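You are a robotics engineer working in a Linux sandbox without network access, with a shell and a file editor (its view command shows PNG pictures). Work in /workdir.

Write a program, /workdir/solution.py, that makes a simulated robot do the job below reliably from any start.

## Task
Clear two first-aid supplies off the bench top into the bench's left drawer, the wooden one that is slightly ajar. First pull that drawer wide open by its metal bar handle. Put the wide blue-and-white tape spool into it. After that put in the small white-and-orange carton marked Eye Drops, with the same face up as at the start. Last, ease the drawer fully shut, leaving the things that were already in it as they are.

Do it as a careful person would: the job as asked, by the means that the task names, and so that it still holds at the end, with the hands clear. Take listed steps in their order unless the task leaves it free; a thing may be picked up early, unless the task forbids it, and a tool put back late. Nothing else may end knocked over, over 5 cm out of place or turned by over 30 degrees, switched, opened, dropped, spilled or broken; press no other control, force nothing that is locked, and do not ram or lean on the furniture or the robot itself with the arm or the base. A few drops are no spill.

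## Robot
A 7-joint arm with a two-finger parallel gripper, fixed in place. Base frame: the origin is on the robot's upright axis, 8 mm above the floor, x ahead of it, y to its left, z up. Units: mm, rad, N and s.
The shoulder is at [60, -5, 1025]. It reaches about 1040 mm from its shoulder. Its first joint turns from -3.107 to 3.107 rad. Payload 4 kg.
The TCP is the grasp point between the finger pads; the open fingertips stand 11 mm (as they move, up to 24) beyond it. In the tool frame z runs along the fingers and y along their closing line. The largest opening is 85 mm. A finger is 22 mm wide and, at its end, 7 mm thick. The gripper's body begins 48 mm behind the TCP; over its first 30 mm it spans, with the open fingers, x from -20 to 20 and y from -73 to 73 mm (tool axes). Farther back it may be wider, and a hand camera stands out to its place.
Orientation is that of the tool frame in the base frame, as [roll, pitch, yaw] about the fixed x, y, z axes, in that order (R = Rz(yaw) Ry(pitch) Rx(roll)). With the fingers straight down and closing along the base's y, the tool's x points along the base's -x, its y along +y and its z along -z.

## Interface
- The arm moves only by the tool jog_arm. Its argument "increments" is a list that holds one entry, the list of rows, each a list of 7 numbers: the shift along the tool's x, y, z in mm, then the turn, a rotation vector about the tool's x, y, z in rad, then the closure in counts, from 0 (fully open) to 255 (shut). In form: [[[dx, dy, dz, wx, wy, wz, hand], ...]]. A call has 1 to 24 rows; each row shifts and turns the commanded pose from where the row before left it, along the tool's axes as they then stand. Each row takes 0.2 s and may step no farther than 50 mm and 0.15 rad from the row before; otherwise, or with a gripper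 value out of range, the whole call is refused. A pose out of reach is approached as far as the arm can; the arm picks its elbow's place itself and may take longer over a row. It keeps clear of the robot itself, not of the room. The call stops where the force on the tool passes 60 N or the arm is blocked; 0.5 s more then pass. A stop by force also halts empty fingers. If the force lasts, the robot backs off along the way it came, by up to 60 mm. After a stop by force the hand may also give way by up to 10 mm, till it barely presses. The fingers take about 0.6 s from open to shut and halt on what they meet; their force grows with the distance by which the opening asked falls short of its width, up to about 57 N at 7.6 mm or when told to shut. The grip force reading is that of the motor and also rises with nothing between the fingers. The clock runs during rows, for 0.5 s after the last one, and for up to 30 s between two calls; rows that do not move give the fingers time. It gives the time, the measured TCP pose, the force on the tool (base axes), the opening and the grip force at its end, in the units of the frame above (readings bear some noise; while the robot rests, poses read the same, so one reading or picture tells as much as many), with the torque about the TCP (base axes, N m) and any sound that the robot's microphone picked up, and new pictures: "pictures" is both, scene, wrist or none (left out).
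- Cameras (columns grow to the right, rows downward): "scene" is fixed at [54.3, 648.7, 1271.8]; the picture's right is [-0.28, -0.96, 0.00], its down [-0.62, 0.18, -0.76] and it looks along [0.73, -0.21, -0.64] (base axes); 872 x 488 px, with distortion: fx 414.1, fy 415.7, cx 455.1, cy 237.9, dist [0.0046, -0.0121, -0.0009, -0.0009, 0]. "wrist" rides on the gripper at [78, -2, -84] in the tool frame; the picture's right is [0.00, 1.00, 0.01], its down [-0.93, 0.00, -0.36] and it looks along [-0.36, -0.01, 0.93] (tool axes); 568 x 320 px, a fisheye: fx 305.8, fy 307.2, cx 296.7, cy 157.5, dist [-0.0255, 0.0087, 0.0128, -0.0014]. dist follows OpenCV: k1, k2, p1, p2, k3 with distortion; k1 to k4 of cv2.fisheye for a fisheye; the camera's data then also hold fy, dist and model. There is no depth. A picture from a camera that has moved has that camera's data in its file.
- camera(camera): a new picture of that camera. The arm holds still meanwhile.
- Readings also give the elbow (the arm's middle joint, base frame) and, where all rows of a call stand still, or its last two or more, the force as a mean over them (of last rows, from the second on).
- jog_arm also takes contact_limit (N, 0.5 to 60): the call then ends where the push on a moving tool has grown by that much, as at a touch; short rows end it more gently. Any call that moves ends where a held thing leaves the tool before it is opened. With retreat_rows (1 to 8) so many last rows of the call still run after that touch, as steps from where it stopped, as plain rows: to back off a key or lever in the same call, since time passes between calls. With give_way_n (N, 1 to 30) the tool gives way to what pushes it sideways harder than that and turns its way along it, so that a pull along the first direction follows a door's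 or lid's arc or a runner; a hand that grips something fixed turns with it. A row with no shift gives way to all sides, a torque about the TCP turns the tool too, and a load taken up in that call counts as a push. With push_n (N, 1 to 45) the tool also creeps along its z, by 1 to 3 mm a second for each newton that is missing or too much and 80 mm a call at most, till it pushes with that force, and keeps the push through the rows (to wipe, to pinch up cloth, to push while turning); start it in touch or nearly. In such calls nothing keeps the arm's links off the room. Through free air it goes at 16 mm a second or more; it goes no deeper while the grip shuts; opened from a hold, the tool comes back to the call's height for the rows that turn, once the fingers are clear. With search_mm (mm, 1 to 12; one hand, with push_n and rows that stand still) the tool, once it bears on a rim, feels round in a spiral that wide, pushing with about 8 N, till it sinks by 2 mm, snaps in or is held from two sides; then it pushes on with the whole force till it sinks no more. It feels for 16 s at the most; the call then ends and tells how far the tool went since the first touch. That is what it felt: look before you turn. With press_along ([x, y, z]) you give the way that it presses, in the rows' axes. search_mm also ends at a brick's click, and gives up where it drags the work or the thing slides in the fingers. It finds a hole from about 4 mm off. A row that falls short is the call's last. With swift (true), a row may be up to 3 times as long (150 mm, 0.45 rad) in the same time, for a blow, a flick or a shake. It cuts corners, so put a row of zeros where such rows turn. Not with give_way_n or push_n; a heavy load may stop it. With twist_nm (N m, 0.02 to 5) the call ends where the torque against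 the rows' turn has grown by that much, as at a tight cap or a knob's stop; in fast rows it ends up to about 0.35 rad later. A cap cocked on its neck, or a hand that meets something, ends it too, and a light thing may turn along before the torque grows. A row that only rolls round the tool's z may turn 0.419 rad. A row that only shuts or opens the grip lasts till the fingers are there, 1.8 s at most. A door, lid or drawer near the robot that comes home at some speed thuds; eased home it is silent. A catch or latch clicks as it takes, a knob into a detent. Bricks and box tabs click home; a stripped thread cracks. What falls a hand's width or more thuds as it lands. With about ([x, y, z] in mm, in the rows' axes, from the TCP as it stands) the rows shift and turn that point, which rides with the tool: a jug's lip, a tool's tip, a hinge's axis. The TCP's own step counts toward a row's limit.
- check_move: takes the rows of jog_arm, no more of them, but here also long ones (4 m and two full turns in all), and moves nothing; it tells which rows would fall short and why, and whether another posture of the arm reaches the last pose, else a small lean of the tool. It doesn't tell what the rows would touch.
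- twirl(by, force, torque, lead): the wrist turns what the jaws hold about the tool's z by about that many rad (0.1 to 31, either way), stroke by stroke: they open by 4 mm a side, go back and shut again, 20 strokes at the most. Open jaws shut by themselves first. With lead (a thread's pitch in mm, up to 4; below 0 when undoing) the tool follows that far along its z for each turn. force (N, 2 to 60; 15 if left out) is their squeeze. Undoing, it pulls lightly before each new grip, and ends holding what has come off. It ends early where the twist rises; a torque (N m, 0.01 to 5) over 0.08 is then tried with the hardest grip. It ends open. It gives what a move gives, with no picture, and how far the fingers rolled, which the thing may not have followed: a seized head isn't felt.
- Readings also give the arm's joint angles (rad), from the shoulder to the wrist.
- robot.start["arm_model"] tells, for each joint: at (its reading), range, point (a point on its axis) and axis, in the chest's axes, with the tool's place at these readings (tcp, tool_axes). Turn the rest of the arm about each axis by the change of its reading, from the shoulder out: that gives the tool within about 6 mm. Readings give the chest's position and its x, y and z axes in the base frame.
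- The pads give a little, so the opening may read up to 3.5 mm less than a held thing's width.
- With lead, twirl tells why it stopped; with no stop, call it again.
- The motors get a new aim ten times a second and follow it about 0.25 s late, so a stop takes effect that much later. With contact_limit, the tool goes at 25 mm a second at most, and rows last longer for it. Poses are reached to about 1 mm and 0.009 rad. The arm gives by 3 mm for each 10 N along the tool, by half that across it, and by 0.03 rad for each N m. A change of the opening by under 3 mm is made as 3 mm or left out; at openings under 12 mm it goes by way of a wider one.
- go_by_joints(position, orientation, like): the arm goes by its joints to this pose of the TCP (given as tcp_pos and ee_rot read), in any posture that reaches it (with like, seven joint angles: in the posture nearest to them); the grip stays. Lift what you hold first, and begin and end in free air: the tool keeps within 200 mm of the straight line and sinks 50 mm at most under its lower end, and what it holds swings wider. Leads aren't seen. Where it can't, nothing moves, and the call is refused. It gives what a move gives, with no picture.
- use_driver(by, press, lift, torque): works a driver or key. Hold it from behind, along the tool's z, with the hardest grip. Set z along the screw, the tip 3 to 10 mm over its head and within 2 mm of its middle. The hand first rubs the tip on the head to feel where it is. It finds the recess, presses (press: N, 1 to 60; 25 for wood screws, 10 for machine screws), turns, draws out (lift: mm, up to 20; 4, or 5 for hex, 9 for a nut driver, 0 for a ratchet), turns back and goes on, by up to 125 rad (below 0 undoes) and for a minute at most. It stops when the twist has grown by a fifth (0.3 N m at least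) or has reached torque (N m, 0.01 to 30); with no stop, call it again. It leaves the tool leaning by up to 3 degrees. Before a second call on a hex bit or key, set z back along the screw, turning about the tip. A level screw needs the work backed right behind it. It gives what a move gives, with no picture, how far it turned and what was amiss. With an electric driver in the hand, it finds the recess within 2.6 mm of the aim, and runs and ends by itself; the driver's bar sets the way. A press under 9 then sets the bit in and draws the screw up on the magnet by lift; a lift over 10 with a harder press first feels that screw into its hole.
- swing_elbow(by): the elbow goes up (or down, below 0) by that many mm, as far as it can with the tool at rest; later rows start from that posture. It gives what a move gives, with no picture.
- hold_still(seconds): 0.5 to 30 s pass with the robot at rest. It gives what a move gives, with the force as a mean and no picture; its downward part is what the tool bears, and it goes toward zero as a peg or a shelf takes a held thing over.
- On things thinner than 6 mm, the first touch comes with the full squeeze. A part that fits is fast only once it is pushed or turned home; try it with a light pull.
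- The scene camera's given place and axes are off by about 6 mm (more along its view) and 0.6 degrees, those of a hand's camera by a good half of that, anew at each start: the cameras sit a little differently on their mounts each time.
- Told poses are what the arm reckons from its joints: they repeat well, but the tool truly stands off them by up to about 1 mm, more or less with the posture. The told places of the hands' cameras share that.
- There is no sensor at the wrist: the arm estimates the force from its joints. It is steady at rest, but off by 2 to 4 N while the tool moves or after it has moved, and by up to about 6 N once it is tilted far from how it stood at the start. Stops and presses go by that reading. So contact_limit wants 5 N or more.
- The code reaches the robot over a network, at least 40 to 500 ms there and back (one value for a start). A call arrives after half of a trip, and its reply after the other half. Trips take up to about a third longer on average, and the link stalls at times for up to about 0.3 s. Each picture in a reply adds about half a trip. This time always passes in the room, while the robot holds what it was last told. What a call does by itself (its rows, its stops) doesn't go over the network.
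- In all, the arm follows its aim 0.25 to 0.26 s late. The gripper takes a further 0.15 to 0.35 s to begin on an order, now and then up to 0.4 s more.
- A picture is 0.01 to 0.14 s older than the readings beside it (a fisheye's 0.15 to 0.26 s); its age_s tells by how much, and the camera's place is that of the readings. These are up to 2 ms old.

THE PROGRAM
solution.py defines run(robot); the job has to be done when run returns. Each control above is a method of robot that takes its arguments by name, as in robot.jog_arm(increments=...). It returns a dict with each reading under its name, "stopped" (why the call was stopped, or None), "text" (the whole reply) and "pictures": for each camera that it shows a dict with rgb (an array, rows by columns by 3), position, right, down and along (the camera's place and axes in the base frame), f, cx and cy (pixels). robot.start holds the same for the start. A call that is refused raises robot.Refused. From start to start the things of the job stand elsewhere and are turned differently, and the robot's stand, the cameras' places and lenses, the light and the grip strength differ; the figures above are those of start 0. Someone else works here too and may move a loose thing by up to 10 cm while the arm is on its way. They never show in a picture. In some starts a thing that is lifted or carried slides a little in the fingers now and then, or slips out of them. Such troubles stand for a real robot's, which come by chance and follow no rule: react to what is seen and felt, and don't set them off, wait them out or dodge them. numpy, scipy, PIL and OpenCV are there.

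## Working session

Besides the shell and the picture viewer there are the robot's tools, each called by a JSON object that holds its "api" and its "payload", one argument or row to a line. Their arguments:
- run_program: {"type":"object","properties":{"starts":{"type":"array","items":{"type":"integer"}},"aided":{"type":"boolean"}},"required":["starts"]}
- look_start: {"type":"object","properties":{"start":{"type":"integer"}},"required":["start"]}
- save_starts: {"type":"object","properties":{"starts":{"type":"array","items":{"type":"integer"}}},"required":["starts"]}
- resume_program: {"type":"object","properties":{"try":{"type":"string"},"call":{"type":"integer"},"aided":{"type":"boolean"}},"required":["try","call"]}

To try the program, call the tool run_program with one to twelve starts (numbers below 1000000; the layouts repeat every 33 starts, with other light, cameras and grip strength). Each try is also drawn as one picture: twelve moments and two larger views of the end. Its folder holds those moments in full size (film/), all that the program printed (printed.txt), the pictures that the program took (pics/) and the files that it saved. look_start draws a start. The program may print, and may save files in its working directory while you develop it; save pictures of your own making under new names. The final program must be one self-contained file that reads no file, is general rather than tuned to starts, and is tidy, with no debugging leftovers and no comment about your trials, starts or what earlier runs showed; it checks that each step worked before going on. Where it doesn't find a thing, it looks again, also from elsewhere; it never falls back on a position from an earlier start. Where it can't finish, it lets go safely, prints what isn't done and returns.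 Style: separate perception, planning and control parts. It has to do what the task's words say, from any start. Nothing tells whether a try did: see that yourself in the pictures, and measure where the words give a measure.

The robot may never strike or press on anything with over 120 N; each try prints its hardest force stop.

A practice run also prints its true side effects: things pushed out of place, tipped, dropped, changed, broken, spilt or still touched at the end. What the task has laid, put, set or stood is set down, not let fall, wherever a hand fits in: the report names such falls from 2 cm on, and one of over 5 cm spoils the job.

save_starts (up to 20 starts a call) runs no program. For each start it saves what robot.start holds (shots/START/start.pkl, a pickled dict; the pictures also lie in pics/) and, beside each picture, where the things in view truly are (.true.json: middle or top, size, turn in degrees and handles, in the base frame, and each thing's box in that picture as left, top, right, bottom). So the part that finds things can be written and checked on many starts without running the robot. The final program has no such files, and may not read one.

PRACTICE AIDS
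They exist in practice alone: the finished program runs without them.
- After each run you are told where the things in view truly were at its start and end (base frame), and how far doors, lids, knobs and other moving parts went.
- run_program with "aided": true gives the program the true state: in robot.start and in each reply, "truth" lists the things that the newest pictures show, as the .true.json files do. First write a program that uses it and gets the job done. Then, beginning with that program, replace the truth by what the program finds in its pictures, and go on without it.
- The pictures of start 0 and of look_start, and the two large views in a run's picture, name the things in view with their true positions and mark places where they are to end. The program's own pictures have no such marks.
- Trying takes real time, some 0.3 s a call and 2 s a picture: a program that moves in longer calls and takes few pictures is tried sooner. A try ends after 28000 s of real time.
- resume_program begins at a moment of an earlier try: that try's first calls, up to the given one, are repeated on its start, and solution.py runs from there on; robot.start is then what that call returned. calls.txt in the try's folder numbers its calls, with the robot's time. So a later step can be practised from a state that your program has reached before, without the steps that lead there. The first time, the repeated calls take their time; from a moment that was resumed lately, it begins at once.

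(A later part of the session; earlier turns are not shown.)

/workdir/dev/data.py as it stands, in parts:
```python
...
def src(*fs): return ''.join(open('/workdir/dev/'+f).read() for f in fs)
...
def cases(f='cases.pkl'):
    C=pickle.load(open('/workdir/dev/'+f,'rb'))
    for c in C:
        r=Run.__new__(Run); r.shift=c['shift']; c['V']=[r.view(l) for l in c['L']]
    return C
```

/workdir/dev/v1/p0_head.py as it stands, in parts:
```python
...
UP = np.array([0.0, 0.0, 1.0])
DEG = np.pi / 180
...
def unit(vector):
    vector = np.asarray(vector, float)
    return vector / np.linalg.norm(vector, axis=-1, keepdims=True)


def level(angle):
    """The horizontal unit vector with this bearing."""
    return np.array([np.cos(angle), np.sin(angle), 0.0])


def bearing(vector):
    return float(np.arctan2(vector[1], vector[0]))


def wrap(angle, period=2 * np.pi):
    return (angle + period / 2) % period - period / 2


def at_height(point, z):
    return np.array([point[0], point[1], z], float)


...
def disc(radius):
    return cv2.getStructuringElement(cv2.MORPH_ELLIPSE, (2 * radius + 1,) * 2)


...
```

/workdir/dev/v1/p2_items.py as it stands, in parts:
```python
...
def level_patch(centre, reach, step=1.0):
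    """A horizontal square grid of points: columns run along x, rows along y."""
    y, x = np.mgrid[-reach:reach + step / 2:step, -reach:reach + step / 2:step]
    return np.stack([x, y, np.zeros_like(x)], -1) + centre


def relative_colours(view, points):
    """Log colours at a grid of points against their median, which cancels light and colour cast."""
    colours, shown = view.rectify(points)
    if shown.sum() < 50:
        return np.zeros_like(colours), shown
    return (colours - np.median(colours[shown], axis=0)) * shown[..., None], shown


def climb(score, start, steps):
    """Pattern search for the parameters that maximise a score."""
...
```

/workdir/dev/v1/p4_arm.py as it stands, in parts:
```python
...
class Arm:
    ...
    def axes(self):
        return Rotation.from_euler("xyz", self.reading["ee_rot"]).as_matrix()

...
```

```bash
cd /workdir/dev && cat > n_fit.py <<'E'
# Log colours against the stone bench top, on faces that look up.
WHITE, ORANGE = np.array([0.37, 0.41, 0.51]), np.array([0.2, -0.02, -0.07])
NAVY, BORE = np.array([-0.98, -0.65, 0.17]), np.array([-1.6, -1.5, -1.0])
STONE, WOOD = np.zeros(3), np.array([-0.06, -0.17, -0.3])
SHADE = 0.55              # upright faces are darker by this much
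LIGHT_AND_TINTS = np.array([[0, 1, 0], [3, -3, 0], [0, -2, 2]], np.float32).T
USUAL_SIZES = {"spool": np.array([39.0, 39.0, 26.0]), "carton": np.array([54.0, 31.0, 29.0])}


def carton_facets():
    """A white box with an orange band along the lower edge of its two printed faces."""
    square = np.array([[1, 1, 1], [1, 1, -1], [1, -1, -1], [1, -1, 1]], float)
    facets = [(sign * np.roll(square, axis, 1), sign * np.eye(3)[axis], WHITE)
              for axis in range(3) for sign in (1, -1)]
    band = np.array([[1, -1, 1], [1, -0.33, 1], [-1, -0.33, 1], [-1, -1, 1]])
    return facets + [(band, UP, ORANGE), (band[:, [0, 2, 1]] * [1, -1, 1], np.array([0, -1, 0]), ORANGE)]


def spool_facets():
    """White tape between two navy flanges with a dark bore."""
    ring = np.array([level(angle) for angle in np.arange(0, 360, 20) * DEG])
    facets = [(np.array([a + reach * UP, b + reach * UP, b - reach * UP, a - reach * UP]), unit(a + b), colour)
              for reach, colour in ((1.0, NAVY), (0.86, WHITE)) for a, b in zip(ring, np.roll(ring, 1, 0))]
    return facets + [(radius * ring + end, end, colour)
                     for radius, colour in ((1.0, NAVY), (0.48, BORE)) for end in (UP, -UP)]


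FACETS = {"spool": spool_facets(), "carton": carton_facets()}
RESTS = {name: Rotation.from_euler("xy", turns, degrees=True).as_matrix() for name, turns in (
    ("spool", [(0, 0), (90, 0)]), ("carton", [(0, 0), (90, 0), (180, 0), (-90, 0), (0, 90), (0, -90)]))}


def spin(angle):
    """The matrix of a turn about the upright axis."""
    return np.column_stack([level(angle), level(angle + np.pi / 2), UP])


@dataclass
class Item:
    """A spool or carton at rest: the middle of its underside, its own axes and its size along them."""
    name: str
    foot: np.ndarray
    axes: np.ndarray
    size: np.ndarray

    @property
    def height(self):
        return float(np.abs(self.axes[2]) @ self.size)

    def place(self, corners):
        """Base-frame points from those of a model that spans -1 to 1."""
        return (corners * self.size / 2) @ self.axes.T + self.foot + self.height / 2 * UP


class Sighting:
    """What some views show round a spot, laid on a level patch, to hold painted items against."""

    def __init__(self, views, centre, reach, step, backdrop):
        self.centre, self.reach, self.step, self.backdrop = centre, reach, step, backdrop
        self.eyes = [view.position for view in views]
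        self.images, self.shown = [], []
        for view in views:
            colours, shown = relative_colours(view, level_patch(centre, reach, step))
            self.images.append(colours.astype(np.float32) @ LIGHT_AND_TINTS)
            self.shown.append(np.repeat(shown[..., None], 3, -1).astype(np.float32))

    def paint(self, item, reach):
        """The item as each view would show it, on the patch's middle part."""
        count = int(round(2 * reach / self.step)) + 1
        images = [np.zeros((count, count, 3), np.float32) for _ in self.eyes]
        for corners, normal, colour in FACETS[item.name]:
            corners, normal = item.place(corners), item.axes @ normal
            colour = (colour - SHADE * (1 - normal[2]) - self.backdrop) @ LIGHT_AND_TINTS
            for eye, image in zip(self.eyes, images):
                if normal @ (eye - corners[0]) > 0:
                    flat = eye + (corners - eye) * (self.centre[2] - eye[2]) / (corners[:, 2:] - eye[2])
                    cells = (flat - self.centre + reach)[:, :2] / self.step
                    cv2.fillConvexPoly(image, np.round(16 * cells).astype(np.int32), colour.tolist(), shift=4)
        return images

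    def match(self, item):
        """How much of what is seen the item accounts for."""
        painted = self.paint(item, self.reach)
        common = sum(np.vdot(a, b) for a, b in zip(painted, self.images))
        return common / np.sqrt(sum(np.vdot(a * shown, a) for a, shown in zip(painted, self.shown)) + 1e-6)

    def likeness(self, item):
        """From -1 to 1, how well the item and a bare rim round it agree with what is seen."""
        rim = disc(int(3 / self.step))
        near = [cv2.dilate(image.any(-1).astype(np.uint8), rim) > 0 for image in self.paint(item, self.reach)]
        return self.match(item) / np.sqrt(sum(np.sum(a[b] ** 2) for a, b in zip(self.images, near)) + 1e-6)

    def slide(self, item, within):
        """The best match of an item that is shifted about the patch's middle, and the shifted item."""
        painted = self.paint(item, self.reach - within)
        common = sum(cv2.matchTemplate(a, b, cv2.TM_CCORR) for a, b in zip(self.images, painted))
        _, best, _, cell = cv2.minMaxLoc(common)
        shift = at_height(np.array(cell) * self.step - within, 0)
        return best / np.linalg.norm(painted), replace(item, foot=item.foot + shift)


def refine_item(item, views, backdrop, resize=False):
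    """Adjusts an item's place, turn and maybe size to the views; returns its match, its likeness and it."""
    sighting = Sighting(views, item.foot + item.height * UP, 60, 0.6, backdrop)
    stretches = np.array([[1, 1, 0], [0, 0, 1]]) if item.name == "spool" else np.eye(3)
    stretches = stretches if resize else np.zeros((0, 3))

    def adjusted(x):
        return Item(item.name, item.foot + at_height(x, 0), spin(x[2]) @ item.axes, item.size + x[3:] @ stretches)

    steps = [1, 1, 2 * DEG] + [1.5] * len(stretches)
    best, match = climb(lambda x: sighting.match(adjusted(x)), np.zeros(len(steps)), steps)
    return match, sighting.likeness(adjusted(best)), adjusted(best)


def fit_item(name, views, near, backdrop, size=None, dbg=None):
    sighting = Sighting(views, near + 25 * UP, 78, 1.5, backdrop)
    usual = USUAL_SIZES[name] if size is None else size
    fits = []
    for rest in RESTS[name]:
        turns = np.arange(0, 360, 10) * DEG
        m, item = max((sighting.slide(Item(name, near, spin(turn) @ rest, usual), 24) for turn in turns), key=lambda fit: fit[0])
        fits.append((m, item))
    best = max(m for m, _ in fits)
    out = [refine_item(item, views, backdrop, size is None) if m > 0.8 * best else (0, 0, item) for m, item in fits]
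    fine = Sighting(views, near + 25 * UP, 78, 0.6, backdrop)
    out = [(fine.match(item), like, item) for m, like, item in out]
    if dbg is not None: dbg += [np.array([m for m, _ in fits]) / best, np.array([m for m, _, _ in out])]
    return max(out, key=lambda fit: fit[0])
E
cat > t_n.py <<'E'
from data import *
import sys
from multiprocessing import Pool
exec(src('n_fit.py'))
np.set_printoptions(precision=2)
C=[c for c in cases() if c['kind']==sys.argv[1] and c['name']==sys.argv[2]]
def f(k):
    c=C[k]; t=c['t']; rng=np.random.default_rng(k); cen=np.array(t['centre']); t0=time.time(); dbg=[]
    if c['kind']=='hover':
        w=c['was']; m,like,it=refine_item(Item(c['name'],at_height(np.array(w['centre'])+rng.uniform(-2,2,3),c['ground']),spin(w['yaw']*DEG),np.array(w['size'])),c['V'],STONE); dbg=[np.ones(1)]*2
    else:
        m,like,it=fit_item(c['name'],c['V'],at_height(cen+rng.uniform(-15,15,3),c['ground']),WOOD if c['kind']=='drawer' else STONE,np.array(t['size']) if c['kind']=='drawer' else None,dbg)
    e=np.r_[(it.foot-cen)[:2],wrap(bearing(it.axes[:,0])/DEG-t['yaw'],360) if c['name']=='carton' else 0,it.size-t['size']]
    return c['run'],e,like,dbg[0],dbg[1]/dbg[1].max(),time.time()-t0
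cv2.setNumThreads(1)
with Pool(os.cpu_count()) as p: R=p.map(f,range(len(C)))
E=np.array([r[1] for r in R]); print(len(R),'mean',E.mean(0),'sd',E.std(0),'max',np.abs(E).max(0),'like',np.percentile([r[2] for r in R],[0,10,50]),'t',np.mean([r[5] for r in R]))
print('coarse',np.percentile([r[3] for r in R],[0,50,100],axis=0)); print('fine',np.percentile([r[4] for r in R],[0,50,100],axis=0))
for r in R:
    if np.abs(r[1]).max()>3 or r[4][0]<1: print(*r[:5])
E
nproc; export OMP_NUM_THREADS=1 OPENBLAS_NUM_THREADS=1; time python3 t_n.py bench carton; time python3 t_n.py bench spool
```

```text
2
50 mean [ 0.26 -0.16  0.02  0.01  0.02  0.89] sd [1.06 0.84 0.48 0.48 0.77 1.35] max [2.38 3.41 1.   1.25 3.3  3.5 ] like [0.69 0.73 0.77] t 1.4500898694992066
coarse [[1.   0.25 0.19 0.78 0.19 0.21]
 [1.   0.44 0.45 0.86 0.33 0.29]
 [1.   0.53 0.59 0.99 0.43 0.47]]
fine [[1.   0.2  0.18 0.7  0.16 0.12]
 [1.   0.39 0.4  0.92 0.28 0.24]
 [1.   0.49 0.51 0.98 0.36 0.37]]
004_start22 [-0.89 -3.41 -0.    1.    0.8  -3.5 ] 0.6855084 [1.   0.42 0.42 0.86 0.33 0.21] [1.   0.35 0.36 0.98 0.28 0.12]
011_start7 [ 2.36 -1.02  0.   -0.5  -0.25  3.25] 0.7830351 [1.   0.41 0.4  0.85 0.22 0.22] [1.   0.39 0.39 0.93 0.2  0.23]
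020_start17 [ 1.05  0.68  0.4   0.   -3.3   0.25] 0.78693026 [1.   0.39 0.5  0.93 0.37 0.27] [1.   0.33 0.47 0.93 0.33 0.25]
45 mean [ 0.3  -0.25  0.    0.72  0.72  0.21] sd [1.07 1.08 0.   0.43 0.43 1.04] max [2.61 4.71 0.   2.   2.   2.7 ] like [0.92 0.93 0.94] t 0.7499453756544325
coarse [[1.   0.45]
 [1.   0.53]
 [1.   0.67]]
fine [[1.   0.46]
 [1.   0.54]
 [1.   0.7 ]]
004_start22 [-1.39 -4.71  0.    0.75  0.75 -1.  ] 0.94601595 [1.   0.62] [1.   0.64]
real	0m43.968s
user	1m12.380s
sys	0m2.483s

real	0m20.058s
user	0m34.568s
sys	0m0.952s
```

```bash
cd /workdir/dev && export OMP_NUM_THREADS=1 OPENBLAS_NUM_THREADS=1; for k in hover drawer; do for n in carton spool; do echo == $k $n; python3 t_n.py $k $n; done; done
```

```text
== hover carton
37 mean [0.34 1.61 0.15 0.   0.   0.  ] sd [22.86 10.55  3.35  0.    0.    0.  ] max [85.18 44.79 18.    0.    0.    0.  ] like [0.03 0.6  0.71] t 0.02274889559359164
coarse [[1.]
 [1.]
 [1.]]
fine [[1.]
 [1.]
 [1.]]
019_start5 [-44.    44.79  -2.     0.     0.     0.  ] 0.027689716 [1.] [1.]
020_start15 [67.98 36.7  -8.    0.    0.    0.  ] 0.30130026 [1.] [1.]
020_start17 [-85.18   6.62  -4.     0.     0.     0.  ] 0.277943 [1.] [1.]
020_start19 [ 74.2  -28.27  18.     0.     0.     0.  ] 0.51812595 [1.] [1.]
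== hover spool
32 mean [ 0.08 -0.23  0.    0.    0.    0.  ] sd [0.77 0.76 0.   0.   0.   0.  ] max [2.2  1.74 0.   0.   0.   0.  ] like [0.85 0.89 0.93] t 0.062180034816265106
coarse [[1.]
 [1.]
 [1.]]
fine [[1.]
 [1.]
 [1.]]
== drawer carton
24 mean [ 0.22  0.31 -0.18  0.    0.    0.  ] sd [1.38 1.05 0.61 0.   0.   0.  ] max [4.72 2.48 1.2  0.   0.   0.  ] like [0.68 0.77 0.83] t 1.3897025187810261
coarse [[1.   0.61 0.56 0.82 0.49 0.49]
 [1.   0.78 0.75 0.9  0.62 0.62]
 [1.   0.86 0.81 0.99 0.7  0.7 ]]
fine [[1.   0.6  0.58 0.83 0.49 0.49]
 [1.   0.77 0.74 0.91 0.61 0.61]
 [1.   0.84 0.8  0.99 0.69 0.72]]
019_start7 [ 4.72 -0.1   0.    0.    0.    0.  ] 0.84520555 [1.   0.84 0.77 0.9  0.66 0.66] [1.   0.82 0.76 0.9  0.65 0.65]
== drawer spool
25 mean [0.37 0.45 0.   0.   0.   0.  ] sd [1.33 1.19 0.   0.   0.   0.  ] max [3.02 2.98 0.   0.   0.   0.  ] like [0.89 0.93 0.94] t 0.6463889312744141
coarse [[1.   0.53]
 [1.   0.56]
 [1.   0.6 ]]
fine [[1.   0.54]
 [1.   0.56]
 [1.   0.59]]
019_start7 [3.02 0.4  0.   0.   0.   0.  ] 0.890033 [1.   0.59] [1.   0.59]
```

```bash
cd /workdir/runs && for r in 020_start15 020_start20 020_start23; do echo == $r; awk '/>> shut_drawer/{f=1} f' $r/trace.txt | awk '/>> slide_to_stop/{f=1} f' | grep -v "^>>\|<< slide_drawer" | sed 's/ q \[[^]]*\]//' | cut -c1-170; done; grep -n "blocked" -B6 -A5 020_start23/trace.txt | cut -c1-220
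```

```text
== 020_start15
    jog 7 {'contact_limit': 55.0} t 373.8 [461.9, 162.9, 634.1] F [-17.6, 11.2, 6.6] w 9.9 40.3  
    jog 20 {'contact_limit': 20.0} t 378.6 [529.1, 89.1, 633.5] F [-13.2, 14.0, 4.6] w 10.3 40.3  
    jog 20 {'contact_limit': 20.0} t 383.2 [595.3, 16.7, 631.4] F [-12.0, 17.0, 1.9] w 10.3 40.3  
    jog 20 {'contact_limit': 20.0} t 387.9 [661.6, -56.3, 630.2] F [-7.6, 20.1, -0.2] w 9.9 41.2  
    jog 5 {'contact_limit': 20.0} t 389.5 [676.9, -72.9, 630.3] F [-5.4, 22.1, -0.8] w 9.9 41.3  
    jog 23 {'contact_limit': 12.0} t 394.8 [685.6, -83.0, 630.1] F [-4.1, 23.5, -0.6] w 9.9 41.1  
    jog 23 {'contact_limit': 11.8} t 400.1 [689.6, -90.3, 628.0] F [-11.9, 28.8, 0.5] w 9.9 41.2  
    jog 23 {'contact_limit': 8.0} t 404.3 [690.9, -96.5, 624.3] F [-2.2, -1.0, -0.1] w 9.9 40.3 stopped in row 17: TOUCH 
    jog 24 {'contact_limit': 31.3} t 410.0 [692.6, -97.4, 623.3] F [-0.8, -2.4, -1.1] w 9.7 40.6 stopped in row 24: TOUCH 
    jog 24 {'contact_limit': 32.0} t 414.3 [692.6, -97.1, 623.2] F [-1.2, 0.1, -0.5] w 9.9 40.4 stopped in row 18: TOUCH 
<< slide_to_stop None
    jog 1  t 415.6 [690.7, -94.8, 621.8] F [-7.1, 2.9, -9.7] w 27.5 0.0  
    jog 3  t 416.9 [672.4, -75.1, 644.4] F [-2.0, -1.8, -1.0] w 28.4 0.0  
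<< leave_handle None
<< work_drawer None
SHUT -12.520040611191831
    jog 3  t 418.3 [610.0, -2.0, 712.8] F [-2.0, -1.7, -0.8] w 28.4 0.1  
<< shut_drawer None
== 020_start20
    jog 8 {'contact_limit': 55.0} t 410.0 [478.1, 11.1, 540.4] F [-8.9, 1.6, 8.6] w 8.8 66.3  
    jog 20 {'contact_limit': 20.0} t 414.9 [552.4, -54.6, 539.3] F [-10.8, 1.1, 10.9] w 8.8 67.0  
    jog 20 {'contact_limit': 20.0} t 419.9 [627.3, -120.6, 537.4] F [-10.3, -1.9, 10.4] w 8.8 66.4  
    jog 13 {'contact_limit': 20.0} t 423.4 [673.6, -161.3, 537.0] F [-12.8, -0.9, 9.3] w 8.8 66.7  
    jog 23 {'contact_limit': 12.0} t 429.0 [684.4, -170.9, 536.7] F [-11.6, -1.7, 10.7] w 8.8 67.0  
    jog 23 {'contact_limit': 13.4} t 432.8 [686.6, -172.5, 536.7] F [-1.7, -3.9, 0.8] w 8.8 66.7 stopped in row 14: TOUCH ['heard: thud']
    jog 23 {'contact_limit': 21.0} t 436.7 [686.7, -172.6, 536.6] F [-0.8, -2.4, 0.7] w 8.8 66.7 stopped in row 15: TOUCH 
<< slide_to_stop None
    jog 1  t 438.2 [686.0, -170.5, 534.6] F [-2.8, -0.7, -0.8] w 27.6 0.0  
    jog 3  t 439.8 [668.9, -148.7, 555.6] F [-1.5, -2.9, 1.2] w 27.9 0.0  
<< leave_handle None
<< work_drawer None
SHUT -2.935905810458479
    jog 3  t 441.4 [611.9, -70.7, 617.5] F [-0.1, -2.8, -0.1] w 27.9 0.1  
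<< shut_drawer None
== 020_start23
    jog 7 {'contact_limit': 55.0} t 291.6 [156.9, 347.6, 625.5] F [-2.5, -7.3, 2.0] w 9.9 68.8  
    jog 20 {'contact_limit': 20.0} t 296.3 [163.4, 445.4, 624.7] F [-6.2, -9.2, -0.8] w 9.9 68.6  
    jog 20 {'contact_limit': 20.0} t 301.0 [170.0, 543.6, 623.0] F [-10.4, -8.9, -1.6] w 9.9 68.4  
    jog 20 {'contact_limit': 20.0} t 305.8 [176.7, 641.8, 622.5] F [-15.3, -8.8, -1.7] w 9.9 68.6  
    jog 23 {'contact_limit': 12.0} t 311.1 [177.7, 654.8, 622.2] F [-15.0, -8.0, -0.8] w 9.9 68.5  
    jog 24 {'contact_limit': 12.8} t 316.4 [178.5, 663.7, 622.3] F [-3.0, -2.2, -1.4] w 9.9 69.1 stopped in row 23: TOUCH 
    jog 24 {'contact_limit': 19.5} t 319.1 [178.4, 664.0, 621.9] F [-2.8, -2.1, -0.8] w 9.9 68.5 stopped in row 10: TOUCH 
<< slide_to_stop None
    jog 1  t 320.4 [177.0, 662.7, 619.6] F [-3.3, -7.1, -5.2] w 28.1 0.0  
    jog 3  t 321.7 [193.8, 637.2, 638.5] F [-1.6, -3.4, -1.2] w 28.3 0.0  
<< leave_handle None
<< work_drawer None
SHUT -5.134124260468155
    jog 3  t 323.1 [248.5, 549.9, 693.4] F [-1.6, -4.3, -0.7] w 28.3 0.1  
<< shut_drawer None
115-    jog 1  t 94.2 [-53.9, 499.3, 779.0] F [-0.6, -2.3, -1.6] w 85.3 0.1 q [ 1.8  0.7 -0.   2.   0.2  0.  -0.2]  
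116-   pic 16 map_drawer wrist
117-<< map_drawer None
118->> move_item
119->> find_item
120-    jog 1  t 96.3 [-54.2, 499.9, 785.6] F [-1.1, -1.3, -1.8] w 85.3 0.0 q [ 1.8  0.7 -0.   2.   0.2  0.  -0.2]  
121:    jog 1  t 97.3 [-54.8, 499.7, 802.3] F [-0.9, -1.3, -1.6] w 85.3 0.1 q [ 1.8  0.6 -0.   2.   0.2  0.1 -0.2] stopped in row 1: the arm was blocked (arm near the robot's body) 
122-<< FAIL find_item the hand did not get to [-54.0, 500.0, 825.0]
123-<< FAIL move_item the hand did not get to [-54.0, 500.0, 825.0]
124-    jog 1  t 98.2 [-54.2, 499.3, 800.9] F [-1.8, -2.1, -0.8] w 85.3 0.1 q [ 1.8  0.6 -0.   2.   0.2  0.1 -0.2]  
125-    jog 1  t 99.6 [-54.1, 499.3, 826.3] F [-0.3, -1.5, -0.6] w 85.3 0.1 q [ 1.7  0.6 -0.1  2.   0.3  0.2 -0.3]  
126-    jog 1  t 100.5 [-53.9, 498.9, 825.2] F [-0.5, -1.5, -0.4] w 85.3 0.2 q [ 1.7  0.6 -0.1  2.   0.3  0.2 -0.3]  
```

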